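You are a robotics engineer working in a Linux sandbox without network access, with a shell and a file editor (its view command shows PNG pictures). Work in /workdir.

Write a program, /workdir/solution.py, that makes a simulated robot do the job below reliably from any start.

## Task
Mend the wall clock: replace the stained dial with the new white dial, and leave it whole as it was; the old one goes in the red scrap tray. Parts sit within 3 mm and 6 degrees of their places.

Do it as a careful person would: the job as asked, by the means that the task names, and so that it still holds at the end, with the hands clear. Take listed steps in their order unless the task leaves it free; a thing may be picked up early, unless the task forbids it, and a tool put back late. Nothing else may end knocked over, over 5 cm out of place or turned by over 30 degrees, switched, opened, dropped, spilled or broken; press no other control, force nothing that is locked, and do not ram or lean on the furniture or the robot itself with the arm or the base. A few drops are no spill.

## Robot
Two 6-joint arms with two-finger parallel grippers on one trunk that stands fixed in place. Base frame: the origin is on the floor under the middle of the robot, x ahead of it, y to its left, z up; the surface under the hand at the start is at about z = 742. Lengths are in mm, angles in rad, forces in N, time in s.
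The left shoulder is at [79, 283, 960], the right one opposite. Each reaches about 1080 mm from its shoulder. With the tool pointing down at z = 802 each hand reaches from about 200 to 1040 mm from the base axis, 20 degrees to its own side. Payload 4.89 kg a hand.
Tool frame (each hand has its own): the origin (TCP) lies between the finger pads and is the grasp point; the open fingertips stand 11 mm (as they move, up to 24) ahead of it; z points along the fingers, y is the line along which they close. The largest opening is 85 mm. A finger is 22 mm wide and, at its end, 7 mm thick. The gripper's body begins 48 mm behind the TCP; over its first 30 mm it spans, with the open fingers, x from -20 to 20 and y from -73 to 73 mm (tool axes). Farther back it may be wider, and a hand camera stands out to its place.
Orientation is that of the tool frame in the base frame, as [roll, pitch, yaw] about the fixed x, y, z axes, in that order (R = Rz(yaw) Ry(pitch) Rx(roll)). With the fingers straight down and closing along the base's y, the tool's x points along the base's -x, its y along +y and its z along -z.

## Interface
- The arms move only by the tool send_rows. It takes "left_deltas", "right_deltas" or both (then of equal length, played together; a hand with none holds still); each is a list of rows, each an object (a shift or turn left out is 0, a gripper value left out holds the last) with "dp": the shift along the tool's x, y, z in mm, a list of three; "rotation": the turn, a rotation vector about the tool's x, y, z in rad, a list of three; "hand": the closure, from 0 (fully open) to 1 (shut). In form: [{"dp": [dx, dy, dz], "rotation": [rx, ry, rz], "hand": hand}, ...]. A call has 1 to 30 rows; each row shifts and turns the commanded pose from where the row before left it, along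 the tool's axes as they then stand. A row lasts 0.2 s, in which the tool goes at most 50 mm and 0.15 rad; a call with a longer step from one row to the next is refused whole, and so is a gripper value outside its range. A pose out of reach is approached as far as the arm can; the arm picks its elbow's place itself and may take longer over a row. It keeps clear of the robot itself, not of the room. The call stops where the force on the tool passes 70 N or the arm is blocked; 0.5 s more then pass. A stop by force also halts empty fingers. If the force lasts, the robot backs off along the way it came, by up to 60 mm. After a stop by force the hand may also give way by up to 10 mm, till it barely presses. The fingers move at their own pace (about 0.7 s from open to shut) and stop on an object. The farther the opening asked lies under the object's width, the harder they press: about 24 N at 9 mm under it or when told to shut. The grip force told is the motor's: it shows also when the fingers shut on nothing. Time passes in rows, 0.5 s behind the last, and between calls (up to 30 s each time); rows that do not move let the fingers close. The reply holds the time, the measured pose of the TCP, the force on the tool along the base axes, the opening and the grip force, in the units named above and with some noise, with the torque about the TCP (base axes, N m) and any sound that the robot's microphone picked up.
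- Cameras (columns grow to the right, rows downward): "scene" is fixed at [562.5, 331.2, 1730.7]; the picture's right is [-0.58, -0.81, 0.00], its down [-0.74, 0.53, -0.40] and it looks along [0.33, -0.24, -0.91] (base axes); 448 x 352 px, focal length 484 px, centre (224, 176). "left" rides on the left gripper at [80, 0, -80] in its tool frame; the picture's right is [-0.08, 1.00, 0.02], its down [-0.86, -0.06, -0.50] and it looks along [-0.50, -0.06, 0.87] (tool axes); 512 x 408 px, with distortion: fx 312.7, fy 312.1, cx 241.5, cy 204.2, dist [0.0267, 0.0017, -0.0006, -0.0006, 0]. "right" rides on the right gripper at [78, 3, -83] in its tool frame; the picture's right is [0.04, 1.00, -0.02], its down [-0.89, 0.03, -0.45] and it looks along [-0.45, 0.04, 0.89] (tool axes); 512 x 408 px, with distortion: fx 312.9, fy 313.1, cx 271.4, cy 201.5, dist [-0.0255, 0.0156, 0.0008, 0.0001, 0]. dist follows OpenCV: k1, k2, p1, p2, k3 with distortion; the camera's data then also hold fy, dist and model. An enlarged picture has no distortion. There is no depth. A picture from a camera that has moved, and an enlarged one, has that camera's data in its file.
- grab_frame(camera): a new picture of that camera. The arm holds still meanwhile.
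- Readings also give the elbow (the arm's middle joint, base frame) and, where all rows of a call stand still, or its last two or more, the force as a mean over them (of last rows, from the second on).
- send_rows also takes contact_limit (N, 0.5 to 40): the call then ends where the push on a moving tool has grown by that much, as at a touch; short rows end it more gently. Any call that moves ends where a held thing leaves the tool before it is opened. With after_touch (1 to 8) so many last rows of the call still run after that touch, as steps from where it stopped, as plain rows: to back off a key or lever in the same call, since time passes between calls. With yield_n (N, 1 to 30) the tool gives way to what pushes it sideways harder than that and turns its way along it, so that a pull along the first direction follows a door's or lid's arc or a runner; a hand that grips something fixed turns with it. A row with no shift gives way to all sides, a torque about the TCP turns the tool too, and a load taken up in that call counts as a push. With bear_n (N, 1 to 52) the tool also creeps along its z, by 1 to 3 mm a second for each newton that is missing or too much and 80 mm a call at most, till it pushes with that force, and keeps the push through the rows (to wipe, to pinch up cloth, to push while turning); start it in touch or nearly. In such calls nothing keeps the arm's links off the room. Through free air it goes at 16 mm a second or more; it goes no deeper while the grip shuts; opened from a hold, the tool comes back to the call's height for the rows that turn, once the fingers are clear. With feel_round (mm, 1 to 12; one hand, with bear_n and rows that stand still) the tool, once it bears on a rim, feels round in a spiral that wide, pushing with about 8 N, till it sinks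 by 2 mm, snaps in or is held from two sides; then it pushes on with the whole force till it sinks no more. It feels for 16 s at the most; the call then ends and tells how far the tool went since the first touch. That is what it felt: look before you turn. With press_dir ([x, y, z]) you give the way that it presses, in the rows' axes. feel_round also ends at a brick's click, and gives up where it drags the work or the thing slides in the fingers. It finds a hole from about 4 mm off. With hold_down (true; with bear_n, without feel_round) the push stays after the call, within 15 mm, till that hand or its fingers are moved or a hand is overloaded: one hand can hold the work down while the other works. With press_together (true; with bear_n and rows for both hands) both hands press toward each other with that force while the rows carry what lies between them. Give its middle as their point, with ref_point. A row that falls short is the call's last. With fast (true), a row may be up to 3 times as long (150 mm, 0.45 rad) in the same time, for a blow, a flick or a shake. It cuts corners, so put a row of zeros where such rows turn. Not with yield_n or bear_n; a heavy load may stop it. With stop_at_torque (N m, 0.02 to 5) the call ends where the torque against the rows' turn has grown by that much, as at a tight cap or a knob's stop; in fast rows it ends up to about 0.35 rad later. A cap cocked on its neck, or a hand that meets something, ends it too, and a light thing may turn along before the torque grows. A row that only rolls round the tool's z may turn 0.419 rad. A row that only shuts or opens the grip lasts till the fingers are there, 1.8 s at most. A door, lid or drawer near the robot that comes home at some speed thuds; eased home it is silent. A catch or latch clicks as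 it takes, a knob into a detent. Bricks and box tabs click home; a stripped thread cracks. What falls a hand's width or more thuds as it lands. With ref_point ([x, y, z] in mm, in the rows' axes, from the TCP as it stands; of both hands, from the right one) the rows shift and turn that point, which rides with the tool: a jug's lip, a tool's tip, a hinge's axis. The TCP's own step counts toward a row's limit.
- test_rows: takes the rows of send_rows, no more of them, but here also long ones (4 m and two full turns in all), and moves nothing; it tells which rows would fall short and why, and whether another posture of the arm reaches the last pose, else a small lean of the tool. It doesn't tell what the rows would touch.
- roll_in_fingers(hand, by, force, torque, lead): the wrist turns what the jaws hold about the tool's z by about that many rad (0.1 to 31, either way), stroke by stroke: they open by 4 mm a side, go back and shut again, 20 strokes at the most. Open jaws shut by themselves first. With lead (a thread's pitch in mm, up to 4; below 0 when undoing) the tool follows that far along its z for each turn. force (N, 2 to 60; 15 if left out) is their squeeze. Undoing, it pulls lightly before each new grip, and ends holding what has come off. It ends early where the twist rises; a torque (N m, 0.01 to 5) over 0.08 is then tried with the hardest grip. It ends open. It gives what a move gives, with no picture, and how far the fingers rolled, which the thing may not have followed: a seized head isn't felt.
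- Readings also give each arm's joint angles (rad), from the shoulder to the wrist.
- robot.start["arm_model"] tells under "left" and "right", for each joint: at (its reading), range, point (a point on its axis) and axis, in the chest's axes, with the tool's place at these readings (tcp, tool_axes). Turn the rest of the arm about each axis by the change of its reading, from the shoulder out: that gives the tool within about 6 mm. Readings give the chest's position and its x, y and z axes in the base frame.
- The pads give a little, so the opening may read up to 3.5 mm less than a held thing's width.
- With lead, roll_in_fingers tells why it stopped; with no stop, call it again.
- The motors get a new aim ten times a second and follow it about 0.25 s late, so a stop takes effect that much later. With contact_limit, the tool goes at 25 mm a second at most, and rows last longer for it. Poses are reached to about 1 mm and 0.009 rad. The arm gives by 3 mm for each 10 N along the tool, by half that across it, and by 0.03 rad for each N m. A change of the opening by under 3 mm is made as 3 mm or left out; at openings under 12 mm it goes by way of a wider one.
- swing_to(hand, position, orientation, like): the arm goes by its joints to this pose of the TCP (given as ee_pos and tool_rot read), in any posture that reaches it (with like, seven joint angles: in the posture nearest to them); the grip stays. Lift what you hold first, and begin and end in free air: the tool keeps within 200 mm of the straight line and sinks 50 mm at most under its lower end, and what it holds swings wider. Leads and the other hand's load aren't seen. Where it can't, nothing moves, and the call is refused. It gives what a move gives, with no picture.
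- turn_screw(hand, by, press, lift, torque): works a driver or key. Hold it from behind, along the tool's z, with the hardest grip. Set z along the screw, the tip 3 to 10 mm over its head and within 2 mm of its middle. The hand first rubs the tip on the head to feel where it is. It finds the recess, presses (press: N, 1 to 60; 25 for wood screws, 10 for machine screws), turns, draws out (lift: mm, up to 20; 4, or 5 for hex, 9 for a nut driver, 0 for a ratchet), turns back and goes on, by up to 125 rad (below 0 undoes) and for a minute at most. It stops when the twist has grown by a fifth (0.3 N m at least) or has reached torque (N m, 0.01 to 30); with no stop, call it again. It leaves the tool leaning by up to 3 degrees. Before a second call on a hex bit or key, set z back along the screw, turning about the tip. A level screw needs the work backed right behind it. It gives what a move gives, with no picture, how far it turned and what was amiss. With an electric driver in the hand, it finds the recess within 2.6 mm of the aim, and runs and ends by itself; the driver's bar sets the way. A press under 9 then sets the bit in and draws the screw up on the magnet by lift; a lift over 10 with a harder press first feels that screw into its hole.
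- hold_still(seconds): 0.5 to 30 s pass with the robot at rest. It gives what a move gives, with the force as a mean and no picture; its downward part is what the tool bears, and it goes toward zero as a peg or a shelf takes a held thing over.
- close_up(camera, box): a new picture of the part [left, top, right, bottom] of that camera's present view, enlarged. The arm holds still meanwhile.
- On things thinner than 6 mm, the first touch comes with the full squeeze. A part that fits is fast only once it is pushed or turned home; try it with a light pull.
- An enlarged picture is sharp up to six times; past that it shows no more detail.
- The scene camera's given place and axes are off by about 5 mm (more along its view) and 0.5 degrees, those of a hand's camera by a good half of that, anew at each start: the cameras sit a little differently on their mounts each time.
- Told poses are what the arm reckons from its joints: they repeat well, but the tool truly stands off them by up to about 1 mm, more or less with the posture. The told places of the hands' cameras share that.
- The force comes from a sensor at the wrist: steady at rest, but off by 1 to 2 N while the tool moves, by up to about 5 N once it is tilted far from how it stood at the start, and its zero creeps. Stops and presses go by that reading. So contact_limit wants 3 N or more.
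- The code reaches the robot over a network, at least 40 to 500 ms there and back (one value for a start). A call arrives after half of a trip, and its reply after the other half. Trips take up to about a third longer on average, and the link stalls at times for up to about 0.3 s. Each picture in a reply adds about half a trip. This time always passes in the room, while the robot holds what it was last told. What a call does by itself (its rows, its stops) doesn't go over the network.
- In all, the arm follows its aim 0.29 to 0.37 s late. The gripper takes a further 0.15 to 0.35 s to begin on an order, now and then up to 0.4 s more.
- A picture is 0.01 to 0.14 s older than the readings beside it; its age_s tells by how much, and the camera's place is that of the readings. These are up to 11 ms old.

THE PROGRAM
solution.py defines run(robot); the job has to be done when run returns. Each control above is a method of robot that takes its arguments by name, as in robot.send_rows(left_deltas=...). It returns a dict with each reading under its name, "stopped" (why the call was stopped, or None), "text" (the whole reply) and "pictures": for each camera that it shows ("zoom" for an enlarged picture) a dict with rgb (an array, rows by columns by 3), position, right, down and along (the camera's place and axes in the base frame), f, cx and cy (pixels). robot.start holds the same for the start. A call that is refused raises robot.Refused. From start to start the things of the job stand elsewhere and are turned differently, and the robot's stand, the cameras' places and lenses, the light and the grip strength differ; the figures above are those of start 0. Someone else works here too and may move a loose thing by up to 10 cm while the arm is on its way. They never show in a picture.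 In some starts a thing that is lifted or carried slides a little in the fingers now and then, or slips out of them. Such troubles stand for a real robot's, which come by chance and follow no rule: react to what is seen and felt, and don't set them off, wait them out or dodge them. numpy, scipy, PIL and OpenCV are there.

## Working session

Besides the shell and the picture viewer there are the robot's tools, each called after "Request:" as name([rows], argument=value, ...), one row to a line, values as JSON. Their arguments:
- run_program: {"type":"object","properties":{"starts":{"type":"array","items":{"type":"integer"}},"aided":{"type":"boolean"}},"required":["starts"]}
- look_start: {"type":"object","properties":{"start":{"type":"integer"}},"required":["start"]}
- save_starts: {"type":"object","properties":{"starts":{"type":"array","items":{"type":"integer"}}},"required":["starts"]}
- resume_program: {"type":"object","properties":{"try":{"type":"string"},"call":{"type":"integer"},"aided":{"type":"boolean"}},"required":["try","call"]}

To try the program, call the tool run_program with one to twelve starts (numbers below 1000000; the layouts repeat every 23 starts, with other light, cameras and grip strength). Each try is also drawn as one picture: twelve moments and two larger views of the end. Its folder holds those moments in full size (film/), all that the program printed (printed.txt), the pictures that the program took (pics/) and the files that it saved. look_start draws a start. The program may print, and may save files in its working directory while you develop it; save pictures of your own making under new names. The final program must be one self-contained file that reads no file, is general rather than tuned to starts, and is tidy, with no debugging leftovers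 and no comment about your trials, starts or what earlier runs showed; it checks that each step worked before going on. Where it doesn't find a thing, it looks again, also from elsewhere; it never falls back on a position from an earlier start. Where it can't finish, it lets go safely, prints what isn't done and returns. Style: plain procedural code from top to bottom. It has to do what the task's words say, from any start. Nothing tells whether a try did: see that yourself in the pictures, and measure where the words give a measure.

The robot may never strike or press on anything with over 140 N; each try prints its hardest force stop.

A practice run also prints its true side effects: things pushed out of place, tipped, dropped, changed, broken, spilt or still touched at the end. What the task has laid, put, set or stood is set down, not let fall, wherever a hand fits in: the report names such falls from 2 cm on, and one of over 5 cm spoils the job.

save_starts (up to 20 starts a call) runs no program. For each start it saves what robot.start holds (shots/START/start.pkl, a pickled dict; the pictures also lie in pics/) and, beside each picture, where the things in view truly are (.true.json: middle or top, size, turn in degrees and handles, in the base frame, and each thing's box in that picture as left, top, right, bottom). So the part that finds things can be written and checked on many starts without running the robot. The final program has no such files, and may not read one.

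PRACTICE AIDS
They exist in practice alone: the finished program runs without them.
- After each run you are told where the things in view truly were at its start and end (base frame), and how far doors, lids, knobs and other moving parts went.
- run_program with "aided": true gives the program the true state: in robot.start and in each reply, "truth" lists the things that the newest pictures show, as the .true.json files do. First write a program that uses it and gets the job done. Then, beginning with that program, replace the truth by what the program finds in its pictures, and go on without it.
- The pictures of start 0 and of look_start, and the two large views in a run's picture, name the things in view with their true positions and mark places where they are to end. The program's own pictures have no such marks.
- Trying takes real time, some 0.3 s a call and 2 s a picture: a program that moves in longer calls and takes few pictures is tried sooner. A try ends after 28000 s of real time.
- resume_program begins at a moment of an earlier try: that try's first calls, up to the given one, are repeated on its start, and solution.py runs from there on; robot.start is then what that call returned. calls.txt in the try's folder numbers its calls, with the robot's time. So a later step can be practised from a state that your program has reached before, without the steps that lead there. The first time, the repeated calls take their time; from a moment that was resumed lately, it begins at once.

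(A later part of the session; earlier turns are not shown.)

```bash
cd /workdir && cat src/70_plan.py src/80_task.py | head -330
```

```text
# ---------------------------------------------------------------- choosing grips and places

WALL_FLARE = 0.195  # how far a dial's wall leans outward
HOVER = 4.0  # the height from which fingers feel their way down
STRADDLE = 62.0  # the opening of the fingers that stand either side of the cap
# How wide each part is where it is gripped.
WIDTH = {"bezel": 25.0, "cap": 16.0, "hour hand": 18.0, "minute hand": 18.0, "stained dial": 3.0, "white dial": 3.0}


def opening(w, name):
    """How wide the fingers open to take a part or to let it go."""
    return 13.0 if name in DIALS else WIDTH[name] * w.scale + 14


def pinches(places, yaws, rolls, leans, depth):
    """Tool poses whose pads, however they lean, are centred on `places` and reach `depth` below them."""
    side, slant = np.where(leans < 0, -1.0, 1.0), np.maximum(np.abs(leans), 1e-6)
    ahead = 21 * np.cos(slant) - np.maximum(0, depth - 21 * np.sin(slant)) * np.tan(slant)
    ahead = np.minimum(ahead, depth / np.tan(slant))
    low_corner = np.c_[-side * (ahead - depth * np.tan(slant)) / 2, 0 * side, np.full(len(side), -depth)]
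    return (level(places, yaws) @ frame(turn=np.outer(rolls, [1, 0, 0])) @ frame(low_corner) @ FINGERS_DOWN
            @ frame(turn=np.outer(leans, [0, 1, 0])) @ frame(np.outer(side, [10.5, 0, 0])))


def grips_for(w, name):
    """The ways to hold a part, as tool poses in its frame, with a cost for each."""
    s = w.scale
    if name in SMALL:
        # A pointer is held so that the camera sees its blade, and fingers that stand over the blade stop short of it.
        yaws = np.r_[np.arange(-3, 4) * 0.35, np.pi] if name in POINTERS else np.arange(-5, 7) * np.pi / 6
        yaws, leans = grid(yaws, (0, -0.15, 0.15, -0.3, 0.3)).T
        top, askew = (10 if name in POINTERS else 11) * s, np.abs(np.sin(yaws))
        over_blade = (name in POINTERS) & (askew > 0.5)
        grips = pinches(top * UP, yaws, 0 * leans, leans, top - 1.6 - 1.7 * over_blade)
        costs = 6 * np.abs(leans) + (5.5 if name in POINTERS else 0.4) * askew + over_blade + 0.6 * (np.cos(yaws) > 0)
    else:
        leans = [0] if name == "bezel" else (-0.3, -0.15, 0, 0.2, 0.4, 0.6, 0.8)
        where, side, leans = grid(np.radians(np.arange(30, 331, 10)), (-1, 1), leans).T
        radius, top, depth, flare = (73.2, 30, 11, 0) if name == "bezel" else (63.4, 16, 13 * s - 1.5, WALL_FLARE)
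        grips = pinches((radius * heading(where) + top * UP) * s, where + side * np.pi / 2, side * flare, leans, depth)
        costs = 4 * leans ** 2 + 2 * np.maximum(0, -leans)
    return grips @ frame((0, 0, -tip_length(WIDTH[name] * s))), costs


def tumbled_grips(w, name):
    """The ways to hold a small part that lies any way up: across its hub or by the hub's two ends."""
    pose, tip = w.pose[name], tip_length(WIDTH[name])
    askew = np.r_[np.arange(16) * np.pi / 8, np.arctan2(pose[2, 1], pose[2, 0]) + np.array([0, np.pi])]
    middles = np.vstack([level(5 * UP * w.scale, askew),
                         frame(BULK[name][0][3] / 2 * UP * w.scale, [(np.pi / 2, 0, 0), (-np.pi / 2, 0, 0)])])
    swing, along, deep = grid(np.arange(0, 6.28, np.pi / 20), (-7, -3, 0, 3, 7), (0, 3.4)).T
    holds = frame(turn=np.outer(swing, [0, 1, 0])) @ frame(np.c_[along, 0 * deep, deep - tip])
    grips = np.vstack(middles[:, None] @ holds)
    costs = np.tile(np.abs(along) / 5 + (deep == 0), len(middles)) + 2 * (np.pi - tilt_of(pose @ grips))
    blade = apply(inverse(grips), blade_of(SHAPES[name])[:, :3] * w.scale)
    on_blade = ((np.abs(blade[..., 0]) < 12) & (np.abs(blade[..., 1]) > 8) & (blade[..., 2] < tip + 0.7)).any(1)
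    good = ~on_blade & (tilt_of(pose @ grips) > np.pi - 1.15) & (np.abs((pose @ grips)[:, 2, 1]) < 0.5)
    return grips[good], costs[good]


def crowding(w, name, tools):
    """A cost for each tool pose by how much of the gripper, closing on a part, would be in or near other things."""
    shut, wide = WIDTH[name] * w.scale / 2, opening(w, name) / 2
    across = np.linspace(shut + 3, wide + 7, 5)
    swept = grid(np.linspace(-11, 11, 5), np.r_[across, -across], tip_length(2 * shut) - np.array([0, 8]))
    points = apply(tools, np.vstack([gripper_points(2 * wide), swept]))
    inside = (points[..., 2] < terrain(w, [name, "clutter"], points[..., :2], 0)).sum(1)
    near = (points[..., 2] < terrain(w, [name], points[..., :2], 2.5)).sum(1)
    return np.where(inside < 16, inside + near / 5, np.inf)


def standing(w, name, grips):
    """By grip: the pose over the ground, as upright as the tool can lean, in which a part is let go; and its cost."""
    leaning = FINGERS_DOWN @ frame(turn=np.outer(np.arange(-0.6, 0.95, 0.1), [0, 1, 0]))
    poses = np.vstack([np.tile(np.eye(4), (1, len(grips), 1, 1)), leaning[:, None] @ inverse(grips)])
    poses[..., :3, 3] = 0
    tools = poses @ grips
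    lowest = np.minimum(apply(poses, hull_of(w, name))[..., 2].min(-1),
                        apply(tools, gripper_points(WIDTH[name]))[..., 2].min(-1) - 0.5)
    costs = np.where(tools[..., 2, 2] < -0.55, 6 * tilt_of(poses) - lowest / 2, np.inf)
    return raised(poses, -lowest)[costs.argmin(0), np.arange(len(grips))], costs.min(0)


def touches(w, hand, point, leans, gap=0.0, short=(0,)):
    """Tool poses that put the fingertips on a point, or so far short of it, from all sides; with a cost for each."""
    yaws, leans, short = grid(np.radians(np.arange(0, 360, 15)), leans, short).T
    tools = pinches(point, yaws, 0 * leans, leans, 0.01) @ frame((0, 0, -tip_length(gap)))
    tools = frame(-short[:, None] * unit(tools[:, :3, 2] * [1, 1, 0])) @ tools
    return tools, 2 * leans ** 2 + (short / 17) ** 3 + strain(w, hand, raised(tools, 3), gap, terrain(w))


def helping_touches(w, helper, point, gap=0.0, short=(0,)):
    """Touches for the second hand, which leans away to its own side: poses, costs and the fingers' opening."""
    tools, costs = touches(w, helper, point, np.r_[-9:-5, 6:12] / 10, gap, short)
    tips = grid((-11, 0, 11), np.outer((-1, 1), (gap / 2, gap / 2 + 7)).ravel(), tip_length(gap) - np.arange(0, 31, 6))
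    points = apply(tools, np.vstack([tips, gripper_points(gap)]))
    over = points[..., 2] - terrain(w, (), points[..., :2], 3) - 0.25 * np.clip(points[..., 2] - point[2], 0, 28)
    return tools, np.where(over.min(1) > -1, costs + 4 + 4 * SIDE[helper] * unit(tools[:, :2, 2])[:, 1], np.inf), gap


def side_by_side(tools, gap, others, costs, other_gap):
    """The best of the second hand's poses, and their costs beside each of the first hand's poses."""
    best = np.argsort(costs)[:300]
    room = room_between(tools, gap, raised(others[best], HOVER), other_gap)
    return others[best], np.where(room > 4, costs[best] + np.maximum(0, 14 - room) / 3, np.inf)


def steadying_poses(w, helper, name):
    """Touches that hold the clock down at its middle against a pull: on the cap, or on the dial either side of it."""
    if name == "bezel":
        return helping_touches(w, helper, top_of(w, "cap"))
    return helping_touches(w, helper, place_of(seat_of(w, "hour hand")), STRADDLE, np.arange(0, 31, 5))


def tray_places(w, grips):
    """Poses of the old dial in the tray that leave room for its tab and the outer finger: by turn and by grip."""
    turns = level((0, 0, 0), np.radians(np.arange(0, 360, 10)))[:, None]
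    dial = np.vstack([65 * heading(np.radians(np.arange(0, 360, 10))), grid([75], (-6, 6), [0])]) * w.scale
    finger = apply(grips, grid((-11, 11), (-20, 20), (0, 20)))
    points = apply(turns, np.concatenate([np.tile(dial, (len(grips), 1, 1)), finger], 1))[..., :2]
    room = (w.tray_size - 2 * TRAY_WALL - np.ptp(points, axis=2)).min(-1) / 2
    middles = np.concatenate([-(points.min(2) + points.max(2)) / 2, np.full(room.shape + (1,), TRAY_FLOOR)], -1)
    return w.pose["tray"] @ frame(middles) @ turns, np.maximum(0, min(12, room.max()) - room) / 3


def places_for(w, name, goal, grips):
    """The part's possible poses at a goal ("clock", "tray" or "bench"), by place and by grip, and their costs."""
    if goal == "tray":
        return tray_places(w, grips)
    if goal == "clock":
        return np.tile(seat_of(w, name), (1, len(grips), 1, 1)), np.zeros((1, len(grips)))
    tumbled = tilt_of(w.pose[name]) > 0.7
    spots, spot_costs = parking_places(w, name, np.arange(8) * np.pi / 4 if tumbled else (0, -0.8, 0.8), 160)
    spot_costs += 0 if tumbled else np.abs(wrap(yaw_of(spots) - yaw_of(w.pose[name])))
    poses, costs = standing(w, name, grips)
    return spots[:, None] @ poses, spot_costs[:, None] + costs


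def reach_costs(w, hand, name, tools, ignoring=None):
    """The cost of handling a part at these tool poses and just above them."""
    there = strain(w, hand, tools, opening(w, name), terrain(w, [name, ignoring]))
    return (there + strain(w, hand, raised(tools, 60))) / 2


def plan_move(w, name, goal):
    """Choose the hand, the grip and the place for taking a part to its goal.

    Where no grip serves both ends, the plan leads to a place on the bench from which one does."""
    tumbled = name in SMALL and whereabouts(w, name) == "astray"
    grips, grip_costs = tumbled_grips(w, name) if tumbled else grips_for(w, name)
    here = grip_costs + crowding(w, name, w.pose[name] @ grips) + w.setbacks * w.dice.random(len(grips))
    best = np.argsort(here + standing(w, name, grips)[1])[:440]
    grips, grip_costs, tools = grips[best], grip_costs[best], w.pose[name] @ grips[best]
    hands = HANDS if name in DIALS else [w.main]
    places, place_costs = places_for(w, name, goal, grips)
    taking = {hand: here[best] + (hand != w.main) + (strain(w, hand, tools) + strain(w, hand, raised(tools, 60))) / 2
              for hand in HANDS}
    if name in CLICKING and name in w.stack:
        taking[w.main] += side_by_side(tools, WIDTH[name], *steadying_poses(w, OTHER[w.main], name))[1].min(1)
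    leaving = {hand: place_costs + reach_costs(w, hand, name, places @ grips, goal) for hand in hands}
    plans = []
    for hand in hands:
        costs = taking[hand] + leaving[hand]
        place, grip = np.unravel_index(costs.argmin(), costs.shape)
        plans.append((costs.min(), hand, grips[grip], goal, places[place, grip]))
    if min(plan[0] for plan in plans) > (5 if name in DIALS else 1e6):
        stops, stop_costs = parking_places(w, name, np.radians(np.arange(0, 360, 30)), 600)
        there = {hand: reach_costs(w, hand, name, stops[:, None] @ grips) for hand in HANDS}
        onward = np.min([(there[hand] + grip_costs + (hand != w.main) + leaving[hand].min(0)).min(1)
                         for hand in hands], axis=0)
        for hand in HANDS:
            costs = 2 + taking[hand] + there[hand] + (stop_costs + np.minimum(onward, 30))[:, None]
            place, grip = np.unravel_index(costs.argmin(), costs.shape)
            plans.append((costs.min(), hand, grips[grip], "bench", stops[place]))
    cost, *plan = min(plans, key=lambda each: each[0])
    if not np.isfinite(cost):
        raise Setback(f"no grip takes the {name} to the {goal}")
    return plan


# ---------------------------------------------------------------- handling parts

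ARM_STIFFNESS = 2.2  # N per mm
# Ever harder pulls: the force that holds the clock down, and how far the pulling hand aims above its grip.
PULLS = {"bezel": ((20, 5), (30, 9), (45, 14), (52, 20)), "cap": ((20, 8), (35, 17), (48, 27), (52, 38))}


def holding(w, hand):
    """Whether the fingers stand as far apart as the part in hand is wide."""
    gap = w.now[hand + "_finger_gap"]
    width = BULK[w.held][0][3] if abs(w.grip[2, 1]) > 0.7 else WIDTH[w.held]
    return 0.7 < gap < 8 if w.held in DIALS else abs(gap - width * w.scale) < 4


def height_over(w, hand, tool):
    """How far the hand now stands above a tool pose."""
    return w.now[hand + "_ee_pos"][2] - tool[2, 3]


def touch(w, hand, tool):
    """Lower the fingers till they touch, which should be at this pose."""
    move(w, hand, [raised(tool, HOVER)], 4, contact_limit=5)
    settle(w, hand, raised(tool, HOVER))
    if not follow(w, hand, [raised(tool, -7)], 1, contact_limit=4):
        raise Setback("the fingers did not meet the clock")


def bear(w, hand, force):
    """Press straight down with this force, till the hand is moved again."""
    send(w, hand, [{}] * 12, bear_n=force, press_dir=(-w.aim[hand][2, :3]).tolist(), hold_down=True)
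    w.aim[hand] = raised(tool_pose(w, hand), -w.now[hand + "_force"][2] / ARM_STIFFNESS)


def way_in(tool):
    """The poses by which the second hand comes in from its side to just over a pose."""
    over = raised(tool, HOVER)
    return [frame(-50 * unit(over[:3, 2] * [1, 1, 0])) @ over @ frame((0, 0, -80)), over @ frame((0, 0, -45)), over]


def lend_hand(w, helper, tool, gap):
    """Bring the second hand's fingers to touch the clock beside the first."""
    aside, *rest_of_way = way_in(tool)
    move(w, helper, route(w, helper, aside, 85), 40, gap)
    move(w, helper, rest_of_way, 5, contact_limit=8)
    touch(w, helper, tool)


def withdraw(w, helper):
    """Take the second hand off the clock and aside. Fingers that spring back may stop a move, which then goes on."""
    if apart(w.aim[helper], rest_pose(helper)) > 5:
        aside, back, over = way_in(raised(tool_pose(w, helper), 2))
        for pose, step in ((over, 3), (back, 10), (aside, 15)):
            for _ in range(3):
                if not follow(w, helper, [pose], step):
                    break
        rest(w, helper)


def pull_off(w, hand, name):
    """Pull the held part out of its catch, harder each time, while the other hand holds the clock down."""
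    helper, start, slack = OTHER[hand], w.aim[hand], w.now[hand + "_force"][2]
    tools, costs, gap = steadying_poses(w, helper, name)
    tools, (costs,) = side_by_side(start[None], WIDTH[name], tools, costs, gap)
    free = False
    try:
        if not np.isfinite(costs.min()):
            raise Setback("the other hand cannot hold the clock down")
        lend_hand(w, helper, tools[costs.argmin()], gap)
        for hold, stretch in PULLS[name]:
            bear(w, helper, hold)
            stopped = follow(w, hand, [raised(start, stretch)], 2)
            eased = height_over(w, hand, start) > 4 and slack - w.now[hand + "_force"][2] < 5
            free = "pop" in w.heard or (eased and holding(w, hand))
            if free or stopped:
                break
        if not free:
            raise Setback(f"the {name} did not come off")
    finally:
        if not free:
            follow(w, hand, [start if holding(w, hand) else w.aim[hand]], 2)
            set_gap(w, hand, opening(w, name))
        withdraw(w, helper)


def pick_up(w, name, goal):
    """Take a part and lift it clear. Returns the hand, and the goal and place that the grip was chosen for."""
    for _ in range(4):
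        w.clutter[known_ground(w)] = 0
        hand, grip, next_goal, place = plan_move(w, name, goal)
        expected, was = w.pose[name] @ grip, whereabouts(w, name)
        travel(w, hand, raised(expected, 55), opening(w, name) + (16 if name in SMALL else 0))
        locate(w, hand, name)
        tool = w.pose[name] @ grip
        if whereabouts(w, name) != was:
            raise Setback(f"the {name} does not lie as it did")
        as_expected = apart(tool, expected) < 15 and np.linalg.norm(turn_of(inverse(tool) @ expected)) < 0.15
        if as_expected and np.isfinite(strain(w, hand, tool)):
            break
    else:
        raise Setback(f"the {name} was never where it had been seen")
    if not np.allclose(w.aim[hand], raised(expected, 55)):
        travel(w, hand, raised(tool, 55), opening(w, name))
    move(w, hand, [raised(tool, 45), raised(tool, 20)], 10, opening(w, name))
    settle(w, hand, raised(tool, 20))
    if follow(w, hand, [tool], 4, contact_limit=5) and height_over(w, hand, tool) > 2.5:
        raise Setback(f"the fingers met something above the {name}")
    w.held, w.holder, w.heard = name, hand, ""
    set_gap(w, hand, 0)
    w.grip = inverse(w.pose[name]) @ tool_pose(w, hand)
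    if not holding(w, hand):
        let_go(w, hand)
        raise Setback(f"the fingers missed the {name}")
    if name in w.stack:
        if name in CLICKING:
            pull_off(w, hand, name)
        else:
            move(w, hand, [raised(w.aim[hand], 7)], 0.7)
        w.stack.remove(name)
        del w.fitted[len(w.stack):]
        move(w, hand, [raised(tool, max(height_over(w, hand, tool) + 2, post_top(w) + 8 - w.pose[name][2, 3]))], 4)
    else:
        move(w, hand, [raised(w.aim[hand], 20)], 4)
    return hand, next_goal, place


def post_top(w):
    return w.bench + 63 * w.scale


def hover_pose(w, goal, place):
    """Where the tool holds a part for the last look before it goes down to its place."""
    return raised(place, post_top(w) + 24 - place[2, 3] if goal == "clock" else 45) @ w.grip


def look_past_load(w, hand, goal):
    """Measure how the held part sits. Returns the pictures, less what that part hides."""
    if not holding(w, hand):
        raise Setback(f"the {w.held} is no longer in the fingers")
    views = [look(w, hand)]
    post = apply(w.pose["case"], grid((-10, 10), (-10, 10), (45, 63)) * w.scale)
    if w.held in SMALL:
        points = corners_of(w, w.held, views[0].tool @ inverse(w.grip), 10)
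        views.append(look_closely(w, hand, np.vstack([points, post]) if goal == "clock" else points))
    if not measure_grip(w, views[-1]) and goal == "clock":
        raise Setback(f"the {w.held} is not to be seen in the fingers")
    views = [behind(w, view, w.held) for view in views]
    if goal == "clock" and not w.stack and in_sight(w, views[0], w.pose["case"], NOON_MARKS) > 0.7:
        points = np.vstack([post, apply(w.pose["case"], NOON_MARKS[:, :3] * w.scale)])
        views.append(behind(w, look_closely(w, hand, points), w.held))
    return views
```

```bash
cd /workdir && cat src/70_plan.py src/80_task.py | tail -n +331
```

```text
def vantage(w, hand, view, above, goal):
    """A tool pose near `above` from which fingers and load, as this view shows them, hide least of the goal."""
    if goal == "tray":
        groups = [apply(w.pose["tray"], grid((-0.5, 0, 0.5), (-0.5, 0, 0.5), [1]) * [*w.tray_size, TRAY_RIM])] * 3
    else:
        landmarks = line(32 * UP, 66 * UP, 5), NOON_MARKS, circle(75, 32, 20)
        groups = [apply(w.pose["case"], edges[:, :3] * w.scale) for edges in landmarks]
    tools = scatter(above, 160, 20, (0, -0.6, 0.6), (0, 40, 80))
    cameras = inverse(tools @ inverse(view.tool) @ view.pose)
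    clear = cv2.erode(view.clear, np.ones((21, 21)))
    hidden = sum(1 - sample(clear, pixels(view, apply(cameras, points))).mean(1) for points in groups)
    detour = (apart(tools, above) / 200 + apart(tools, w.aim[hand]) / 400 + (tools[:, 2, 3] - above[2, 3]) / 50
              + np.abs(wrap(yaw_of(tools) - yaw_of(above))))
    costs = strain(w, hand, tools, 0, terrain(w, [w.held])) + 5 * hidden + detour + (apart(tools, w.aim[hand]) < 15)
    return tools[costs.argmin()]


def line_up(w, hand, goal, place):
    """Bring the held part over its place, checking both by sight. Returns the place as it now is."""
    name, host = w.held, {"clock": "case", "tray": "tray"}.get(goal)
    on_host = inverse(w.pose[host]) @ place if host else None
    goal_known, views = True, None
    if goal == "clock" and name in DIALS:
        goal_known, views = False, look_past_load(w, hand, None)
    for _ in range(7):
        above = hover_pose(w, goal, place)
        if not np.isfinite(strain(w, hand, place @ w.grip)):
            raise Setback(f"the {name} cannot be put there as it is held")
        travel(w, hand, above if goal_known else vantage(w, hand, views[0], above, goal))
        views = look_past_load(w, hand, goal)
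        if host:
            goal_known = track_clock(w, views) if goal == "clock" else track_tray(w, views[0])
            place = w.pose[host] @ on_host
        change = inverse(w.aim[hand]) @ hover_pose(w, goal, place)
        if goal_known and within(change, 8, 0.15):
            return place
    raise Setback(f"the {name} could not be lined up with its place")


def fingertips_level(w, tool):
    """The height of the gripper's lowest point while it holds its part at this pose."""
    return apply(tool, gripper_points(WIDTH[w.held] * w.scale))[:, 2].min()


def let_go(w, hand):
    """Open the fingers and draw them back."""
    name = w.held
    w.pose[name] = tool_pose(w, hand) @ inverse(w.grip)
    set_gap(w, hand, opening(w, name))
    w.held = None
    clear = w.aim[hand] @ frame((0, 0, -12))
    move(w, hand, [clear, raised(clear, 43)], 7)


def set_down(w, hand, goal, place):
    """Lower the held part till it stands on the bench or in the tray, and let go."""
    name, ground = w.held, w.bench + TRAY_FLOOR * (goal == "tray")
    tool = line_up(w, hand, goal, place) @ w.grip
    tool = raised(tool, max(0, ground - fingertips_level(w, tool)))
    move(w, hand, [raised(tool, 40)], 6)
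    touched = (follow(w, hand, [raised(tool, 4)], 4, contact_limit=4)
               or follow(w, hand, [raised(tool, -6)], 0.8, contact_limit=3))
    if not touched or not holding(w, hand) or height_over(w, hand, tool) > 2.2 + w.setbacks + 2 * (name not in SMALL):
        w.bad_spots.append(place)
        raise Setback(f"the {name} did not come to stand at the right height")
    let_go(w, hand)
    pose = w.pose[name] if tilt_of(w.pose[name]) > 0.3 else level(place_of(w.pose[name]), yaw_of(w.pose[name]))
    w.pose[name] = raised(pose, ground - apply(pose, hull_of(w, name))[:, 2].min())
    locate(w, hand, name)


def sits_true(w, name):
    """Whether a part is on its seat: sideways, in height, in tilt and, unless it is round, in turn."""
    off = inverse(seat_of(w, name)) @ w.pose[name]
    well_turned = name in CLICKING or abs(yaw_of(off)) < 0.06
    return np.hypot(*off[:2, 3]) < 2 and abs(off[2, 3]) < 2 and tilt_of(off) < 0.035 and well_turned


def inspect(w, hand, name):
    """Measure how the part last put on sits on the clock."""
    locate(w, hand, "case")
    shape, seat, view = clock_shape(w, name), seat_of(w, name), w.last_view[hand]
    if name in SMALL:
        view = look_closely(w, hand, corners_of(w, name, seat, 14))
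        seeds = scatter(seat, 0, 1, np.arange(-0.6, 0.61, 0.04) if name in POINTERS else (0,), np.arange(0, 9))
        pose, mark = search(w, [view], shape, seeds, 1, [0.2, 0.2, 1, 0.005, 0.005, 0.04 * (name in POINTERS)], tries=2)
    else:
        pose, mark = search(w, [view], shape, scatter(seat, 4, 2), 2, [1, 1, 2, 0.03, 0.03, 0], tries=1)
    pose = confirmed(w, [view], name, pose, mark, FREE)
    if pose is None:
        w.lost = w.stack.pop()
        raise Setback(f"the {name} is not to be seen on the clock")
    w.pose[name] = pose
    if not sits_true(w, name):
        raise Setback(f"the {name} does not sit true")


def press_home(w, hand, name):
    """Press on a part with shut fingers, harder each time, till it snaps in: on the bezel, from both sides at once."""
    helper, top = OTHER[hand], top_of(w, name)
    across = (70 * w.scale if name == "bezel" else 0) * unit(np.array([0.4, SIDE[hand], 0]))
    tools, costs = touches(w, hand, top + across, (-0.2, 0, 0.2, 0.4, 0.6))
    costs += np.abs(wrap(yaw_of(tools) - yaw_of(w.aim[hand]))) / 4
    if name == "bezel":
        others, pairs = side_by_side(tools, 0, *helping_touches(w, helper, top - across))
        costs += pairs.min(1)
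    if not np.isfinite(costs.min()):
        raise Setback(f"the {name} is out of reach for pressing")
    tool = tools[costs.argmin()]
    travel(w, hand, raised(tool, 30), 0)
    try:
        touch(w, hand, tool)
        if name == "bezel":
            lend_hand(w, helper, others[pairs[costs.argmin()].argmin()], 0)
        for force in (6, 12, 20, 30, 40, 52):
            for presser in (HANDS if name == "bezel" else [hand]):
                bear(w, presser, force)
            if snapped(w):
                return
        follow(w, hand, [raised(w.aim[hand], -5)], 0.7)
        if not snapped(w):
            raise Setback(f"the {name} did not snap in")
    finally:
        follow(w, hand, [raised(tool, 6)], 3)
        withdraw(w, helper)
        follow(w, hand, [raised(tool, 50)], 10)
        w.aim[hand] = tool_pose(w, hand)


def snapped(w):
    return "snap" in w.heard or "click" in w.heard


def lower_to_seat(w, hand, place):
    """Lower the held part over the post. Returns whether it came to bear at the height of its seat."""
    name, tool = w.held, place @ w.grip
    if fingertips_level(w, tool) < place[2, 3] + 0.3:
        raise Setback(f"the fingers reach below the {name}")
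    entry = 9 if name == "bezel" else post_top(w) + 3 - place[2, 3]
    move(w, hand, [raised(tool, height_over(w, hand, tool) - 5)], 4)
    move(w, hand, [raised(tool, entry)], 4, contact_limit=6)
    settle(w, hand, raised(tool, entry))
    w.heard = ""
    if name in CLICKING:
        touched = follow(w, hand, [raised(tool, -7)], 0.8, contact_limit=8)
    else:
        touched = (all(follow(w, hand, [raised(tool, 2)], step, contact_limit=6) for step in (1.6, 0.8, 0.8))
                   or follow(w, hand, [raised(tool, -4)], 0.5, contact_limit=3))
    return touched and holding(w, hand) and abs(height_over(w, hand, tool)) < 2.5


def mount(w, hand):
    """Put the held part on its seat, check how it sits, and press it home if it clicks on."""
    name = w.held
    for twist in (0, 0.03, -0.03):
        place = line_up(w, hand, "clock", seat_of(w, name) @ level((0, 0, 0), twist * (name in DIALS)))
        if lower_to_seat(w, hand, place):
            break
        move(w, hand, [hover_pose(w, "clock", place)], 3)
    else:
        raise Setback(f"the {name} did not go down to its seat")
    let_go(w, hand)
    w.pose[name] = seat_of(w, name)
    w.stack.append(name)
    inspect(w, hand, name)
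    if name in CLICKING and not snapped(w):
        press_home(w, hand, name)
    w.fitted.append(name)


# ---------------------------------------------------------------- the job

def recover(w):
    """After a setback: put down whatever is still held, and find again whatever has gone missing."""
    hand, name = w.holder, w.held
    if name in w.stack:
        w.held = None
    elif name and holding(w, hand):
        places, costs = places_for(w, name, "bench", w.grip[None])
        costs = costs + reach_costs(w, hand, name, places @ w.grip)
        set_down(w, hand, "bench", places[costs.argmin(), 0])
    elif name:
        w.pose[name], w.held, w.lost = tool_pose(w, hand) @ inverse(w.grip), None, name
    elif w.setbacks in (2, 4) and strays(w):
        w.lost = w.lost or strays(w)[0]
    if w.lost:
        if not find_again(w, hand or w.main, w.lost):
            raise Setback(f"the {w.lost} was not found")
        w.lost = None
    if not w.clock_known and not strays(w):
        locate(w, w.main, "case")


def strays(w):
    """The parts that lie neither on their seats nor flat on the ground, the topmost first."""
    return sorted((name for name in SEATS if whereabouts(w, name) == "astray"), key=lambda name: -w.pose[name][2, 3])


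def steps_left(w):
    """What is still to be done as things now stand: pairs of a part and where it has to go."""
    good = 0
    while good < len(w.fitted) and sits_true(w, w.fitted[good]):
        good += 1
    off = strays(w) + w.stack[good:][::-1] + ["stained dial"] * (whereabouts(w, "stained dial") == "bench")
    if off == w.stack[good:] == MENDED[good:good + 1]:
        off = []
    removals = [(name, "tray" if name == "stained dial" else "bench") for name in off]
    return removals + [(name, "clock") for name in MENDED[good:]]


def look_over(w):
    """A last look at the clock and into the tray."""
    for name in ("case", "stained dial"):
        spot = place_of(w.pose[name])
        hand = min(HANDS, key=lambda each: np.linalg.norm(spot - w.shoulder[each]))
        go_and_see(w, hand, spot, 240)
        locate(w, hand, name)
    locate(w, hand, "tray")


def mend(w):
    """Do step after step, each chosen anew from how things stand, and try again after setbacks."""
    for _ in range(50):
        try:
            if not w.stock_taken:
                take_stock(w)
            recover(w)
            for name, goal in steps_left(w)[:1]:
                hand, goal, place = pick_up(w, name, goal)
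                if goal == "clock":
                    mount(w, hand)
                else:
                    set_down(w, hand, goal, place)
                w.setbacks = 0
            if not steps_left(w):
                look_over(w)
            if not steps_left(w):
                return
        except (Setback, w.robot.Refused, ValueError, cv2.error) as setback:
            print(f"Setback: {setback}")
            w.setbacks += 1
            if w.setbacks > 6:
                break
    raise Setback("there were too many setbacks")


def stand_clear(w):
    """Put down what is still in the fingers, right where it is, and take both arms back."""
    if w.held and w.held not in w.stack:
        hand = w.holder
        follow(w, hand, [raised(w.aim[hand], w.bench - fingertips_level(w, w.aim[hand]))], 4, contact_limit=4)
        set_gap(w, hand, opening(w, w.held))
    w.held = None
    for hand in HANDS:
        follow(w, hand, route(w, hand, rest_pose(hand), w.now[hand + "_finger_gap"]), 30)


def new_world(robot):
    """All that the program knows, as it stands before it has looked at anything."""
    start, nowhere = robot.start, (heading(0.0), -np.inf)
    w = SimpleNamespace(robot=robot, now=start, heard="", held=None, holder=None, grip=None, lost=None,
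                        stock_taken=False, bad_spots=[], setbacks=0, dice=np.random.default_rng(0),
                        clutter=np.zeros(MAP_CELLS.shape[:2]), front=nowhere, wall=nowhere,
                        bench=BENCH_ABOUT, scale=1.0, pose={}, clock_known=True, fitted=[],
                        stack=["stained dial", "hour hand", "minute hand", "cap", "bezel"],
                        tweak={camera: np.eye(4) for camera in ("scene", *HANDS)}, mount={}, last_view={})
    w.aim = {hand: tool_pose(w, hand) for hand in HANDS}
    w.shoulder = {hand: np.add(start["chest position"], start["arm_model"][hand]["point"][0]) for hand in HANDS}
    return w


def run(robot):
    w = new_world(robot)
    try:
        mend(w)
        print("The clock is mended and the stained dial lies in the tray.")
    except Setback as setback:
        left = ", ".join(f"{name} to the {goal}" for name, goal in steps_left(w)) if w.stock_taken else "everything"
        print(f"Stopped: {setback}. Not done: {left or 'the last check'}.")
    finally:
        stand_clear(w)
```

```bash
cd /workdir && cat src/60_find.py
```

```text
# ---------------------------------------------------------------- finding things

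# How far a fit may shift and turn a part that lies flat, and one that does not.
FLAT = [3, 3, 0.5, 0, 0, 0.1]
FREE = [3, 3, 3, 0.04, 0.04, 0.1]
# Grades of agreement: marks for edges, a match for numerals.
POOR_MARK, FAIR_MARK, GOOD_MARK, CLEAR_MARK = 0.3, 0.42, 0.5, 0.64
FAIR_MATCH = 0.33
# Where a hand's camera looks at the clock from: turn, lean and distance.
SURVEY_SIDES = ((0, 0, 230), (1.3, -0.4, 200), (0, -0.4, 200), (-1.5, 0.2, 200), (-0.7, 0, 260), (0.7, 0, 260))


def set_clock(w, pose):
    """Take the case to stand at this pose, and what is on it to have moved along."""
    change = pose @ inverse(w.pose["case"])
    for name in ["case"] + w.stack:
        w.pose[name] = change @ w.pose[name]


def seat_all(w, pose):
    """Take the case to stand at this pose, with all parts on their seats."""
    w.pose["case"] = pose
    w.pose.update({name: seat_of(w, name) for name in w.stack})


def spot_clock(w, view):
    """Find the clock and its rough size in a picture from afar."""
    eye = place_of(view.pose)
    rise = eye[2] - w.bench
    seeds = scatter(level((820, 100, w.bench)), 520, 6, heights=(-0.05 * rise, 0, 0.05 * rise))
    pose, mark = search(w, [view], clock_shape(w), seeds, 6, [4, 4, 0.025 * rise, 0, 0, 0])
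    if mark < FAIR_MARK:
        return False
    ratio = rise / (eye[2] - pose[2, 3])
    w.scale *= ratio
    seat_all(w, level(eye + ratio * (place_of(pose) - eye)))
    return True


def survey_clock(w):
    """Measure the clock's pose and size, the bench's height and the main hand's camera, from several sides."""
    shape, top = clock_shape(w), 50 * UP * w.scale
    target = place_of(w.pose["case"]) + top
    outward = np.arctan2(*(target - w.shoulder[w.main])[1::-1])
    views, rays = [], []
    for turn, lean, distance in SURVEY_SIDES:
        view = go_and_see(w, w.main, target, distance, outward + np.pi + turn, lean)
        seeds = scatter(level(target - top), 120, 4, heights=(-12, 0, 12))
        pose, mark = search(w, [view], shape, seeds, 4, [3, 3, 6, 0, 0, 0])
        if mark > FAIR_MARK:
            if views and np.linalg.norm(place_of(pose) + top - target) > 25:
                views, rays = [], []
            target = place_of(pose) + top
            views.append(view)
            rays.append(target - place_of(view.pose))
        if len(views) == 4:
            break
    if len(views) < 3:
        raise Setback("the clock was not seen well from near")
    eyes, rays = np.array([place_of(view.pose) for view in views]), np.array(rays)
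    crossing = np.c_[np.tile(np.eye(3), (len(views), 1)), -rays.ravel()]
    *middle, ratio = np.linalg.lstsq(crossing, eyes.ravel(), rcond=None)[0]
    w.scale *= ratio
    foot = np.array(middle) - top * ratio
    noon, _ = max((read_noon(w, view, level(foot + 32 * UP * w.scale)) for view in views), key=lambda result: result[1])
    pose = level(foot, yaw_of(noon))

    def poses_at(x):
        cameras = [inverse(view.told @ w.tweak[w.main] @ frame(x[5:8], x[8:])) for view in views]
        clock = pose @ level(x[:3], x[3]) @ np.diag([w.scale + x[4]] * 3 + [1])
        return [camera @ clock for camera in cameras] + [camera @ view.tool for camera, view in zip(cameras, views)]

    x = fit([(view, shape) for view in views] + [finger_sight(view) for view in views], poses_at,
            [5, 5, 5, 0.05, 0.03, 2, 2, 2, 0.01, 0.01, 0.01], reach=2.5)
    w.tweak[w.main] = w.tweak[w.main] @ frame(x[5:8], x[8:])
    w.scale += x[4]
    seat_all(w, pose @ level(x[:3], x[3]))
    w.bench = w.pose["case"][2, 3]
    for view in views:
        view.pose = view.told @ w.tweak[w.main]
    if min(mark_of(w, [view], shape, w.pose["case"]) for view in views) < GOOD_MARK:
        raise Setback("the pictures of the clock do not agree")


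def align_scene_camera(w, view):
    """Shift the scene camera's place so that it sees the clock where it was measured."""
    seeds = scatter(w.pose["case"], 36, 4, heights=(-15, 0, 15))
    pose, mark = search(w, [view], clock_shape(w), seeds, 4, [3, 3, 6, 0, 0, 0], tries=1)
    if mark > FAIR_MARK:
        view.pose = frame(place_of(w.pose["case"]) - place_of(pose)) @ view.pose
        w.tweak["scene"] = inverse(view.told) @ view.pose


def read_clock_turn(w, views):
    """Update how the clock is turned, from its dial or else from the case's own marks. Returns whether that worked."""
    if w.stack and w.stack[0] in DIALS:
        pose, match = read_noon(w, views[0], w.pose[w.stack[0]])
        pose = refine(w, views[:1], clock_shape(w, w.stack[0]), pose, [0, 0, 0, 0, 0, 0.02])
        pose, sure = pose @ inverse(w.pose[w.stack[0]]) @ w.pose["case"], match > FAIR_MATCH
    else:
        marks = make_shape([NOON_MARKS], SHAPES["case"].tubes)
        turned = scatter(w.pose["case"], 0, 1, np.arange(-0.7, 0.7, 0.01))
        pose, mark = search(w, views[-1:], marks, turned, 1.5, [0.1, 0.1, 0.3, 0, 0, 0.01], tries=3)
        sure = mark > FAIR_MARK and in_sight(w, views[-1], pose, NOON_MARKS) > 0.7
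    if sure:
        set_clock(w, level(place_of(w.pose["case"]), yaw_of(pose)))
    return sure


def track_clock(w, views):
    """Update the clock's pose from these pictures, the first of them a wide one. Returns whether it is now known."""
    shape, before, was_known = clock_shape(w), w.pose["case"], w.clock_known
    w.clock_known = False
    for reach, spacing in ((4, 2), (140, 4)):
        seeds = scatter(before, reach, spacing)
        pose, mark = search(w, views[:1], shape, seeds, spacing, [2, 2, 0, 0, 0, 0], tries=1 + reach // 40)
        if mark > FAIR_MARK:
            break
    else:
        return False
    if in_sight(w, views[0], pose, 63 * UP[None]):
        set_clock(w, refine(w, views, shape, pose, [1, 1, 0, 0, 0, 0]))
        w.clock_known = read_clock_turn(w, views) or (was_known and apart(pose, before) < 2.5)
        set_clock(w, refine(w, views, shape, w.pose["case"], [1, 1, 0, 0, 0, 0]))
    elif apart(pose, before) < 4:
        w.clock_known = was_known
    else:
        set_clock(w, pose)
    return w.clock_known


def read_pointers(w, view):
    """Update where the pointers on the clock point, as far as this picture shows them."""
    for name in set(w.stack) & set(POINTERS):
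        pose, mark = read_blade(w, [view], clock_shape(w, name), w.pose[name])
        if mark > GOOD_MARK and in_sight(w, view, w.pose[name], blade_of(SHAPES[name])) > 0.7:
            w.pose[name] = pose


def red_footprint(w, view, points):
    """For points on the bench: 1 where the red tray may stand, -1 where it does not, 0 where that is hidden."""
    colours, seen = flatten(view, map_plane(w.bench))
    bare = colours[seen & on_bench(w) & (terrain(w) <= w.bench)] + 4
    limit = 0.82 * np.percentile(bare[:, 1] / bare[:, 0], 65) if len(bare) else 0
    red, other = True, False
    for height in (TRAY_FLOOR, TRAY_RIM):
        colours, seen = flatten(view, points + height * UP)
        colours = cv2.GaussianBlur(colours, (0, 0), 0.8) + 4
        reddish = colours[..., 1] / colours[..., 0] < limit
        red, other = red & reddish & seen, other | (~reddish & seen)
    return red.astype(np.float32) - other


def spot_tray(w, view):
    """Find the tray as the largest red rectangle on the bench."""
    red = ndimage.binary_opening(ndimage.binary_fill_holes(red_footprint(w, view, map_plane(w.bench)) > 0), disc(8))
    labels, count = ndimage.label(red)
    if not count:
        return False
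    cells = MAP_CELLS[labels == 1 + np.bincount(labels.ravel())[1:].argmax()]
    middle, size, degrees = cv2.minAreaRect(cells.astype(np.float32))
    if min(size) < 130 * w.scale or max(size) > 260 or len(cells) * CELL ** 2 < 0.9 * size[0] * size[1]:
        return False
    w.pose["tray"], w.tray_size = level((*middle, w.bench), np.radians(degrees)), np.array(size)
    return True


def track_tray(w, view):
    """Update the tray's pose from a picture that shows part of it. Returns whether it does."""
    steps = np.arange(-260, 261, 2.0)
    shifts = grid(steps, steps, [0]).reshape(len(steps), -1, 3)
    footprint = red_footprint(w, behind(w, view, "stained dial"), apply(w.pose["tray"], shifts))
    window, results = 2 * np.round(w.tray_size / 4 - 0.5) + 1, []
    for turn in level((0, 0, 0), np.radians(np.arange(-45, 46, 2.5))):
        turned = sample(footprint, (apply(turn, shifts)[..., 1::-1] - steps[0]) / 2)
        red, other = (ndimage.uniform_filter(np.maximum(sign * turned, 0), window) for sign in (1, -1))
        merit = red - other - 1e-4 * np.linalg.norm(shifts, axis=2) - 0.02 * abs(yaw_of(turn))
        best = np.unravel_index(merit.argmax(), merit.shape)
        results.append((merit[best], red[best] > max(0.08, 4 * other[best]), turn @ frame(shifts[best])))
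    _, sure, change = max(results, key=lambda result: result[0])
    if sure:
        w.pose["tray"] = w.pose["tray"] @ change
    return sure


def is_white(w, view, pose):
    """Whether the dial at this pose has the white face."""
    face = np.arange(12, 30, 2)[:, None, None] * heading(np.arange(0, 6.28, 0.2)) + 3 * UP
    colours, seen = flatten(view, apply(pose, face * w.scale))
    return seen.any() and np.median(colours[seen][:, 2] / (colours[seen][:, 0] + 1)) > 0.68


def confirmed(w, views, name, pose, mark, spread):
    """A pose that a search came up with, turned as the numerals or the blade show; or None if this is not that part."""
    if name in DIALS:
        view = max(views, key=lambda each: in_sight(w, each, pose, DIAL.edges))
        pose, match = read_noon(w, view, pose)
        sure = mark > POOR_MARK and match > FAIR_MATCH and is_white(w, view, pose) == (name == "white dial")
        return refine(w, views, DIAL, pose, spread) if sure else None
    if name in POINTERS:
        pose, blade_mark = read_blade(w, views, SHAPES[name], pose)
        return pose if min(mark, blade_mark) > FAIR_MARK else None
    return pose @ level((0, 0, 0), yaw_of(inverse(pose) @ w.pose[name])) if mark > FAIR_MARK else None


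def spot_white_dial(w, camera):
    """Find the white dial: enlarge the palest round patches in a camera's picture till one shows its face."""
    colours, seen = flatten(w.last_view[camera], map_plane(w.bench + 6))
    pale, seen = np.log(colours[..., 2] + 10) * seen, seen.astype(np.float32)
    inner, around = (cv2.filter2D(np.dstack([pale, seen]), -1, kernel / kernel.sum()) for kernel in
                     (disc(52), disc(96) & ~np.pad(disc(76), 5)))
    merit = inner[..., 0] / (inner[..., 1] + 1e-3) - around[..., 0] / (around[..., 1] + 1e-3)
    merit *= (inner[..., 1] > 0.7) & (around[..., 1] > 0.3)
    merit[np.linalg.norm(MAP_CELLS - place_of(w.pose["case"])[:2], axis=2) < 150] = 0
    for _ in range(3):
        spot = level((*MAP_CELLS.reshape(-1, 2)[merit.argmax()], w.bench))
        merit[np.linalg.norm(MAP_CELLS - place_of(spot)[:2], axis=2) < 80] = 0
        view = look_closely(w, camera, apply(spot, grid((-75, 75), (-75, 75), [0])))
        pose, mark = search(w, [view], DIAL, scatter(spot, 24, 2), 2, [3, 3, 5, 0, 0, 0])
        pose = confirmed(w, [view], "white dial", pose, mark, FLAT)
        if pose is not None:
            w.pose["white dial"] = level((*pose[:2, 3], w.bench), yaw_of(pose))
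            return True
    return False


def corners_of(w, name, pose, margin):
    """The corners of a box round a part."""
    middles, radii, heights = bulk_of(w, name, np.eye(4))
    half = radii[0] + margin
    return apply(pose, grid((-half, (middles[:, 0] + radii).max()), (-half, half), (0, heights[0])))


def mark_needed(w, name, pose):
    """How well a loose part's edges have to match: a dial has its numerals too, and a hub looks much like the cap."""
    if name == "cap":
        return CLEAR_MARK if near_post(w, place_of(pose)) else FAIR_MARK if tilt_of(pose) > 0.7 else GOOD_MARK
    return POOR_MARK if name in DIALS else GOOD_MARK


def find_lying(w, hand, view, name):
    """Update the pose of a loose part that is still about where it was. Returns whether it is."""
    shape, spread = SHAPES[name], FLAT[:5] + [0.1 * (name in POINTERS)]
    seeds = scatter(w.pose[name], 12, 2, (-0.2, 0, 0.2) if name in POINTERS else (0,))
    pose, mark = search(w, [view], shape, seeds, 2, spread, level(place_of(w.pose[name])))
    if name in SMALL and mark > POOR_MARK:
        view = look_closely(w, hand, corners_of(w, name, pose, 8))
        pose, mark = search(w, [view], shape, pose[None], 1, np.multiply(spread, 0.4), level(place_of(pose)))
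    pose = confirmed(w, [view], name, pose, mark, FLAT)
    if pose is None or mark < mark_needed(w, name, pose):
        return False
    w.pose[name] = pose
    return True


def middle_of(w, name, pose):
    return place_of(pose @ frame(BULK[name][0][3] / 2 * w.scale * UP))


def brass_points(w, views, name, spot, reach):
    """The points near a spot at which all views show a lump of brass, as of a small part; and how clearly they do."""
    steps = np.arange(-reach - 21, reach + 22, 1.5)
    points = grid(w.bench + np.arange(4, 82, 2), spot[1] + steps, spot[0] + steps)[:, ::-1]
    merit = np.inf
    for view in views:
        colours, seen = flatten(view, points.reshape(-1, len(steps), 3))
        _, green, blue = np.moveaxis(cv2.GaussianBlur(colours, (0, 0), 0.7), 2, 0)
        yellow = ndimage.grey_opening(ndimage.grey_closing((green - blue) / (green + 6), 7), 5)
        patches = ndimage.white_tophat(np.maximum(yellow, np.percentile(yellow, 80)), 21)
        patches = cv2.GaussianBlur(patches * seen, (0, 0), 3)
        bands = [np.minimum(np.roll(patches, shift, (0, 1)), np.roll(patches, -shift, (0, 1)))
                 for shift in np.round(13 * heading(np.arange(8) * np.pi / 8)[:, :2]).astype(int)]
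        merit = np.minimum(merit, (patches - np.max(bands, axis=0)).ravel())
    points, merit = points[merit > 0.07], merit[merit > 0.07]
    good = np.linalg.norm((points - spot)[:, :2], axis=1) < reach
    good &= points[:, 2] < terrain(w, [name], points[:, :2], 10) + 16
    good &= ~taken(w, name, frame(points - middle_of(w, name, np.eye(4))))
    for other in set(SMALL) - {name, *w.stack}:
        good &= np.linalg.norm((points - middle_of(w, other, w.pose[other]))[:, :2], axis=1) > 14
    return points[good], merit[good]


def tumbled_poses(w, views, name, spot, reach, count):
    """Random poses of a small part, any way up, whose middles lie where the views show brass."""
    points, merit = brass_points(w, views, name, spot, reach)
    weights = np.r_[merit, 0.01] ** 12
    middles = w.dice.choice(np.vstack([points, spot]), count, p=weights / weights.sum())
    middles += w.dice.uniform(-0.8, 0.8, (count, 3))
    turns = w.dice.normal(size=(count, 4))
    turns[::8, :2] = 0
    return frame(middles, Rotation.from_quat(turns).as_rotvec()) @ frame(-middle_of(w, name, np.eye(4)))


def leaning_poses(w, name, spot, reach, count):
    """Random poses in which a dial or the bezel may have come to rest near a spot."""
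    slant = w.dice.normal(0, 0.2, (count, 3)) * [1, 1, 0] * (w.dice.random((count, 1)) < 0.9)
    offsets = reach * np.sqrt(w.dice.random((count, 1))) * heading(w.dice.uniform(0, 2 * np.pi, count))
    poses = frame(spot + offsets, slant)
    hull, heights = apply(poses, hull_of(w, name)), terrain(w, [name, "clutter"], margin=w.dice.choice([-3, 1]))
    return raised(poses, (map_value(heights, hull) - hull[..., 2]).max(1))


def look_from_two_sides(w, hand, name, spot, reach):
    """Two enlarged pictures of where a part may lie."""
    region = spot + (reach + np.abs(hull_of(w, name)).max()) * heading(np.arange(0, 6.28, 0.5))
    yaw = np.arctan2(*(w.shoulder[hand] - spot)[1::-1]) + w.dice.uniform(-0.5, 0.5)
    views = []
    for turn in sorted((-0.9, 0.9), key=lambda each: abs(wrap(yaw + each - yaw_of(w.aim[hand])))):
        go_and_see(w, hand, spot, 130 + 0.4 * np.ptp(region[:, 0]), yaw + turn, -0.2 * (name in SMALL and reach < 50))
        views.append(look_closely(w, hand, region))
    return views


def near_post(w, points):
    return np.linalg.norm((points - place_of(w.pose["case"]))[..., :2], axis=-1) < 14


def taken(w, name, poses):
    """Which of a part's poses put it where similar parts are known to be."""
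    middles = middle_of(w, name, poses)
    if name in SMALL:
        return near_post(w, middles) & (middles[..., 2] < middle_of(w, name, seat_of(w, name))[2] - 3)
    other = DIALS[name == DIALS[0]]
    return (name in DIALS) & (np.linalg.norm(middles - middle_of(w, other, w.pose[other]), axis=-1) < 8)


def hunt(w, views, name, spot, reach):
    """The best-fitting pose and its mark for a part that may lie anyhow near a spot, or be back on its seat."""
    seeds, spacing = [scatter(seat_of(w, name), 0, 1, np.arange(0, 6.28, 0.1))], 1.2 if name == "cap" else 2.5
    for _ in range(4 + reach // 8):
        if name in SMALL:
            poses = tumbled_poses(w, views, name, spot, reach, 20000)
        else:
            poses = leaning_poses(w, name, spot, reach, 20000)
        poses = poses[~taken(w, name, poses)]
        seeds.append(poses[np.argsort(-marks_of(w, views, SHAPES[name], poses, 0.6 * spacing))[:400]])
    spread = [1, 1, 1, 0.15, 0.15, 0.15 * (name in POINTERS)] if name in SMALL else FREE[:5] + [0]
    return search(w, views, SHAPES[name], np.vstack(seeds), spacing, spread, tries=int(40 / spacing))


def likely_spots(w, hand, name, spot, reach):
    """The places near a spot that deserve a closer look for a part, the likeliest first."""
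    views = look_from_two_sides(w, hand, name, spot, reach)
    if name not in SMALL:
        pose, mark = hunt(w, views, name, spot, reach)
        return [place_of(pose)] if mark > POOR_MARK else []
    points, merit = brass_points(w, views, name, spot, reach)
    spots = []
    for point in points[np.argsort(-merit)]:
        if all(np.linalg.norm((point - other)[:2]) > 16 for other in spots):
            spots.append(point)
    return sorted(spots, key=lambda point: near_post(w, point))


def find_again(w, hand, name):
    """Find a part that was moved or has fallen, ever farther from where it was. Returns whether that worked."""
    last = place_of(w.pose[name])
    regions = [(last, 50)] * (name not in SMALL) + [(last, 130)]
    regions += [(last + 180 * way, 130) for way in heading(np.arange(6) * np.pi / 3)]
    for middle, reach in regions:
        middle[2] = min(terrain(w, [name], middle[:2]), w.bench + 35)
        off_bench = inside_border(w.front, middle) < -60 or inside_border(w.wall, middle) < 40
        if off_bench or np.linalg.norm((middle - w.shoulder[hand])[:2]) > 1050:
            continue
        for spot in likely_spots(w, hand, name, middle, reach):
            views = look_from_two_sides(w, hand, name, spot, 14)
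            pose, mark = hunt(w, views, name, spot, 14)
            pose = confirmed(w, views, name, pose, mark, FREE)
            if pose is None or taken(w, name, pose) or mark < mark_needed(w, name, pose):
                continue
            w.pose[name] = pose
            if apart(pose, w.pose["case"]) < 4 and pose[2, 3] < w.bench + (31 if name == "bezel" else 62) * w.scale:
                w.stack.append(name)
            elif whereabouts(w, name) == "bench":
                w.pose[name] = level((*pose[:2, 3], w.bench), yaw_of(pose))
            return True
    return False


def locate(w, hand, name):
    """Find a thing: from where the hand is, then from other places."""
    view = look(w, hand)
    if name not in ("tray", "case", *w.stack):
        if find_lying(w, hand, view, name) or find_again(w, hand, name):
            return
        raise Setback(f"the {name} was not found")
    for distance, yaw in ((280, np.pi), (260, np.pi / 2), (260, -np.pi / 2), (380, np.pi), (200, np.pi)):
        if name == "tray" and track_tray(w, view):
            return
        if name != "tray" and track_clock(w, [view]):
            read_pointers(w, view)
            return
        view = go_and_see(w, hand, place_of(w.pose[name]), distance, yaw)
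    raise Setback(f"the {name} was not found")


def measure_grip(w, view):
    """Update how the held part sits in the fingers. Returns whether the picture shows that."""
    name, pose = w.held, view.tool @ inverse(w.grip)
    w.pose[name] = pose
    pivot = view.tool @ frame((0, 0, 19), (0, np.arctan2(w.grip[2, 0], w.grip[2, 2]), 0))
    if name in SMALL:
        turns = np.arange(-0.3, 0.31, 0.1) if name in POINTERS else [0]
        slips = grid(np.arange(-9, 9.1, 1.5), [0], np.arange(-6, 6.1, 2), [0], np.arange(-0.6, 0.61, 0.15), turns)
        spacing, spread = 1.5, [1.5, 0.4, 1.5, 0.01, 0.1, 0.1 * (name in POINTERS)]
    else:
        slips = grid(np.arange(-12, 13, 4), [0], (-4, 0, 4),
                     (-0.08, 0, 0.08), np.arange(-0.6, 0.61, 0.075), (-0.06, 0, 0.06))
        spacing, spread = 3, [2, 1, 2, 0.04, 0.05, 0.04]
    seeds = pivot @ frame(slips[:, :3], slips[:, 3:]) @ inverse(pivot) @ pose
    as_before = search(w, [view], SHAPES[name], pose[None], spacing / 2, np.multiply(spread, 0.5), pivot)
    slid = search(w, [view], SHAPES[name], seeds, spacing, spread, pivot, tries=10)
    for result in (slid, as_before) if slid[1] > as_before[1] + 0.02 else (as_before, slid):
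        found = confirmed(w, [view], name, *result, FREE)
        if found is not None:
            w.pose[name], w.grip = found, inverse(found) @ view.tool
            return True
    return False


def take_stock(w):
    """Find the clock, the white dial and the tray, and map the bench."""
    w.bench, w.scale = BENCH_ABOUT, 1.0
    seat_all(w, np.eye(4))
    first = {hand: make_view(w, hand, w.robot.start["pictures"][hand]) for hand in HANDS}
    for hand in HANDS:
        move(w, hand, route(w, hand, rest_pose(hand), 85), 40, 85)
    for hand in HANDS:
        align_to_fingers(w, hand, [first[hand], look(w, hand)])
    if not any(spot_clock(w, look(w, camera)) for camera in ("scene", *HANDS)):
        raise Setback("the clock was not found")
    w.main = min(HANDS, key=lambda hand: np.linalg.norm(place_of(w.pose["case"]) - w.shoulder[hand]))
    map_bench(w, [*w.last_view.values(), *first.values()])
    survey_clock(w)
    rest(w, w.main)
    align_scene_camera(w, look(w, "scene"))
    views = [w.last_view["scene"], *first.values(), *(look(w, hand) for hand in HANDS)]
    for name in ("tray", "white dial"):
        for camera, aside in (("scene", 0), ("left", 280), ("right", -280), ("left", 0), ("right", -450)):
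            if camera in HANDS:
                go_and_see(w, camera, place_of(w.pose["case"]) + [40, aside, 0], 420, np.pi)
            if spot_tray(w, w.last_view[camera]) if name == "tray" else spot_white_dial(w, camera):
                break
        else:
            raise Setback(f"the {name} was not found")
    map_bench(w, views)
    w.stock_taken = True
```

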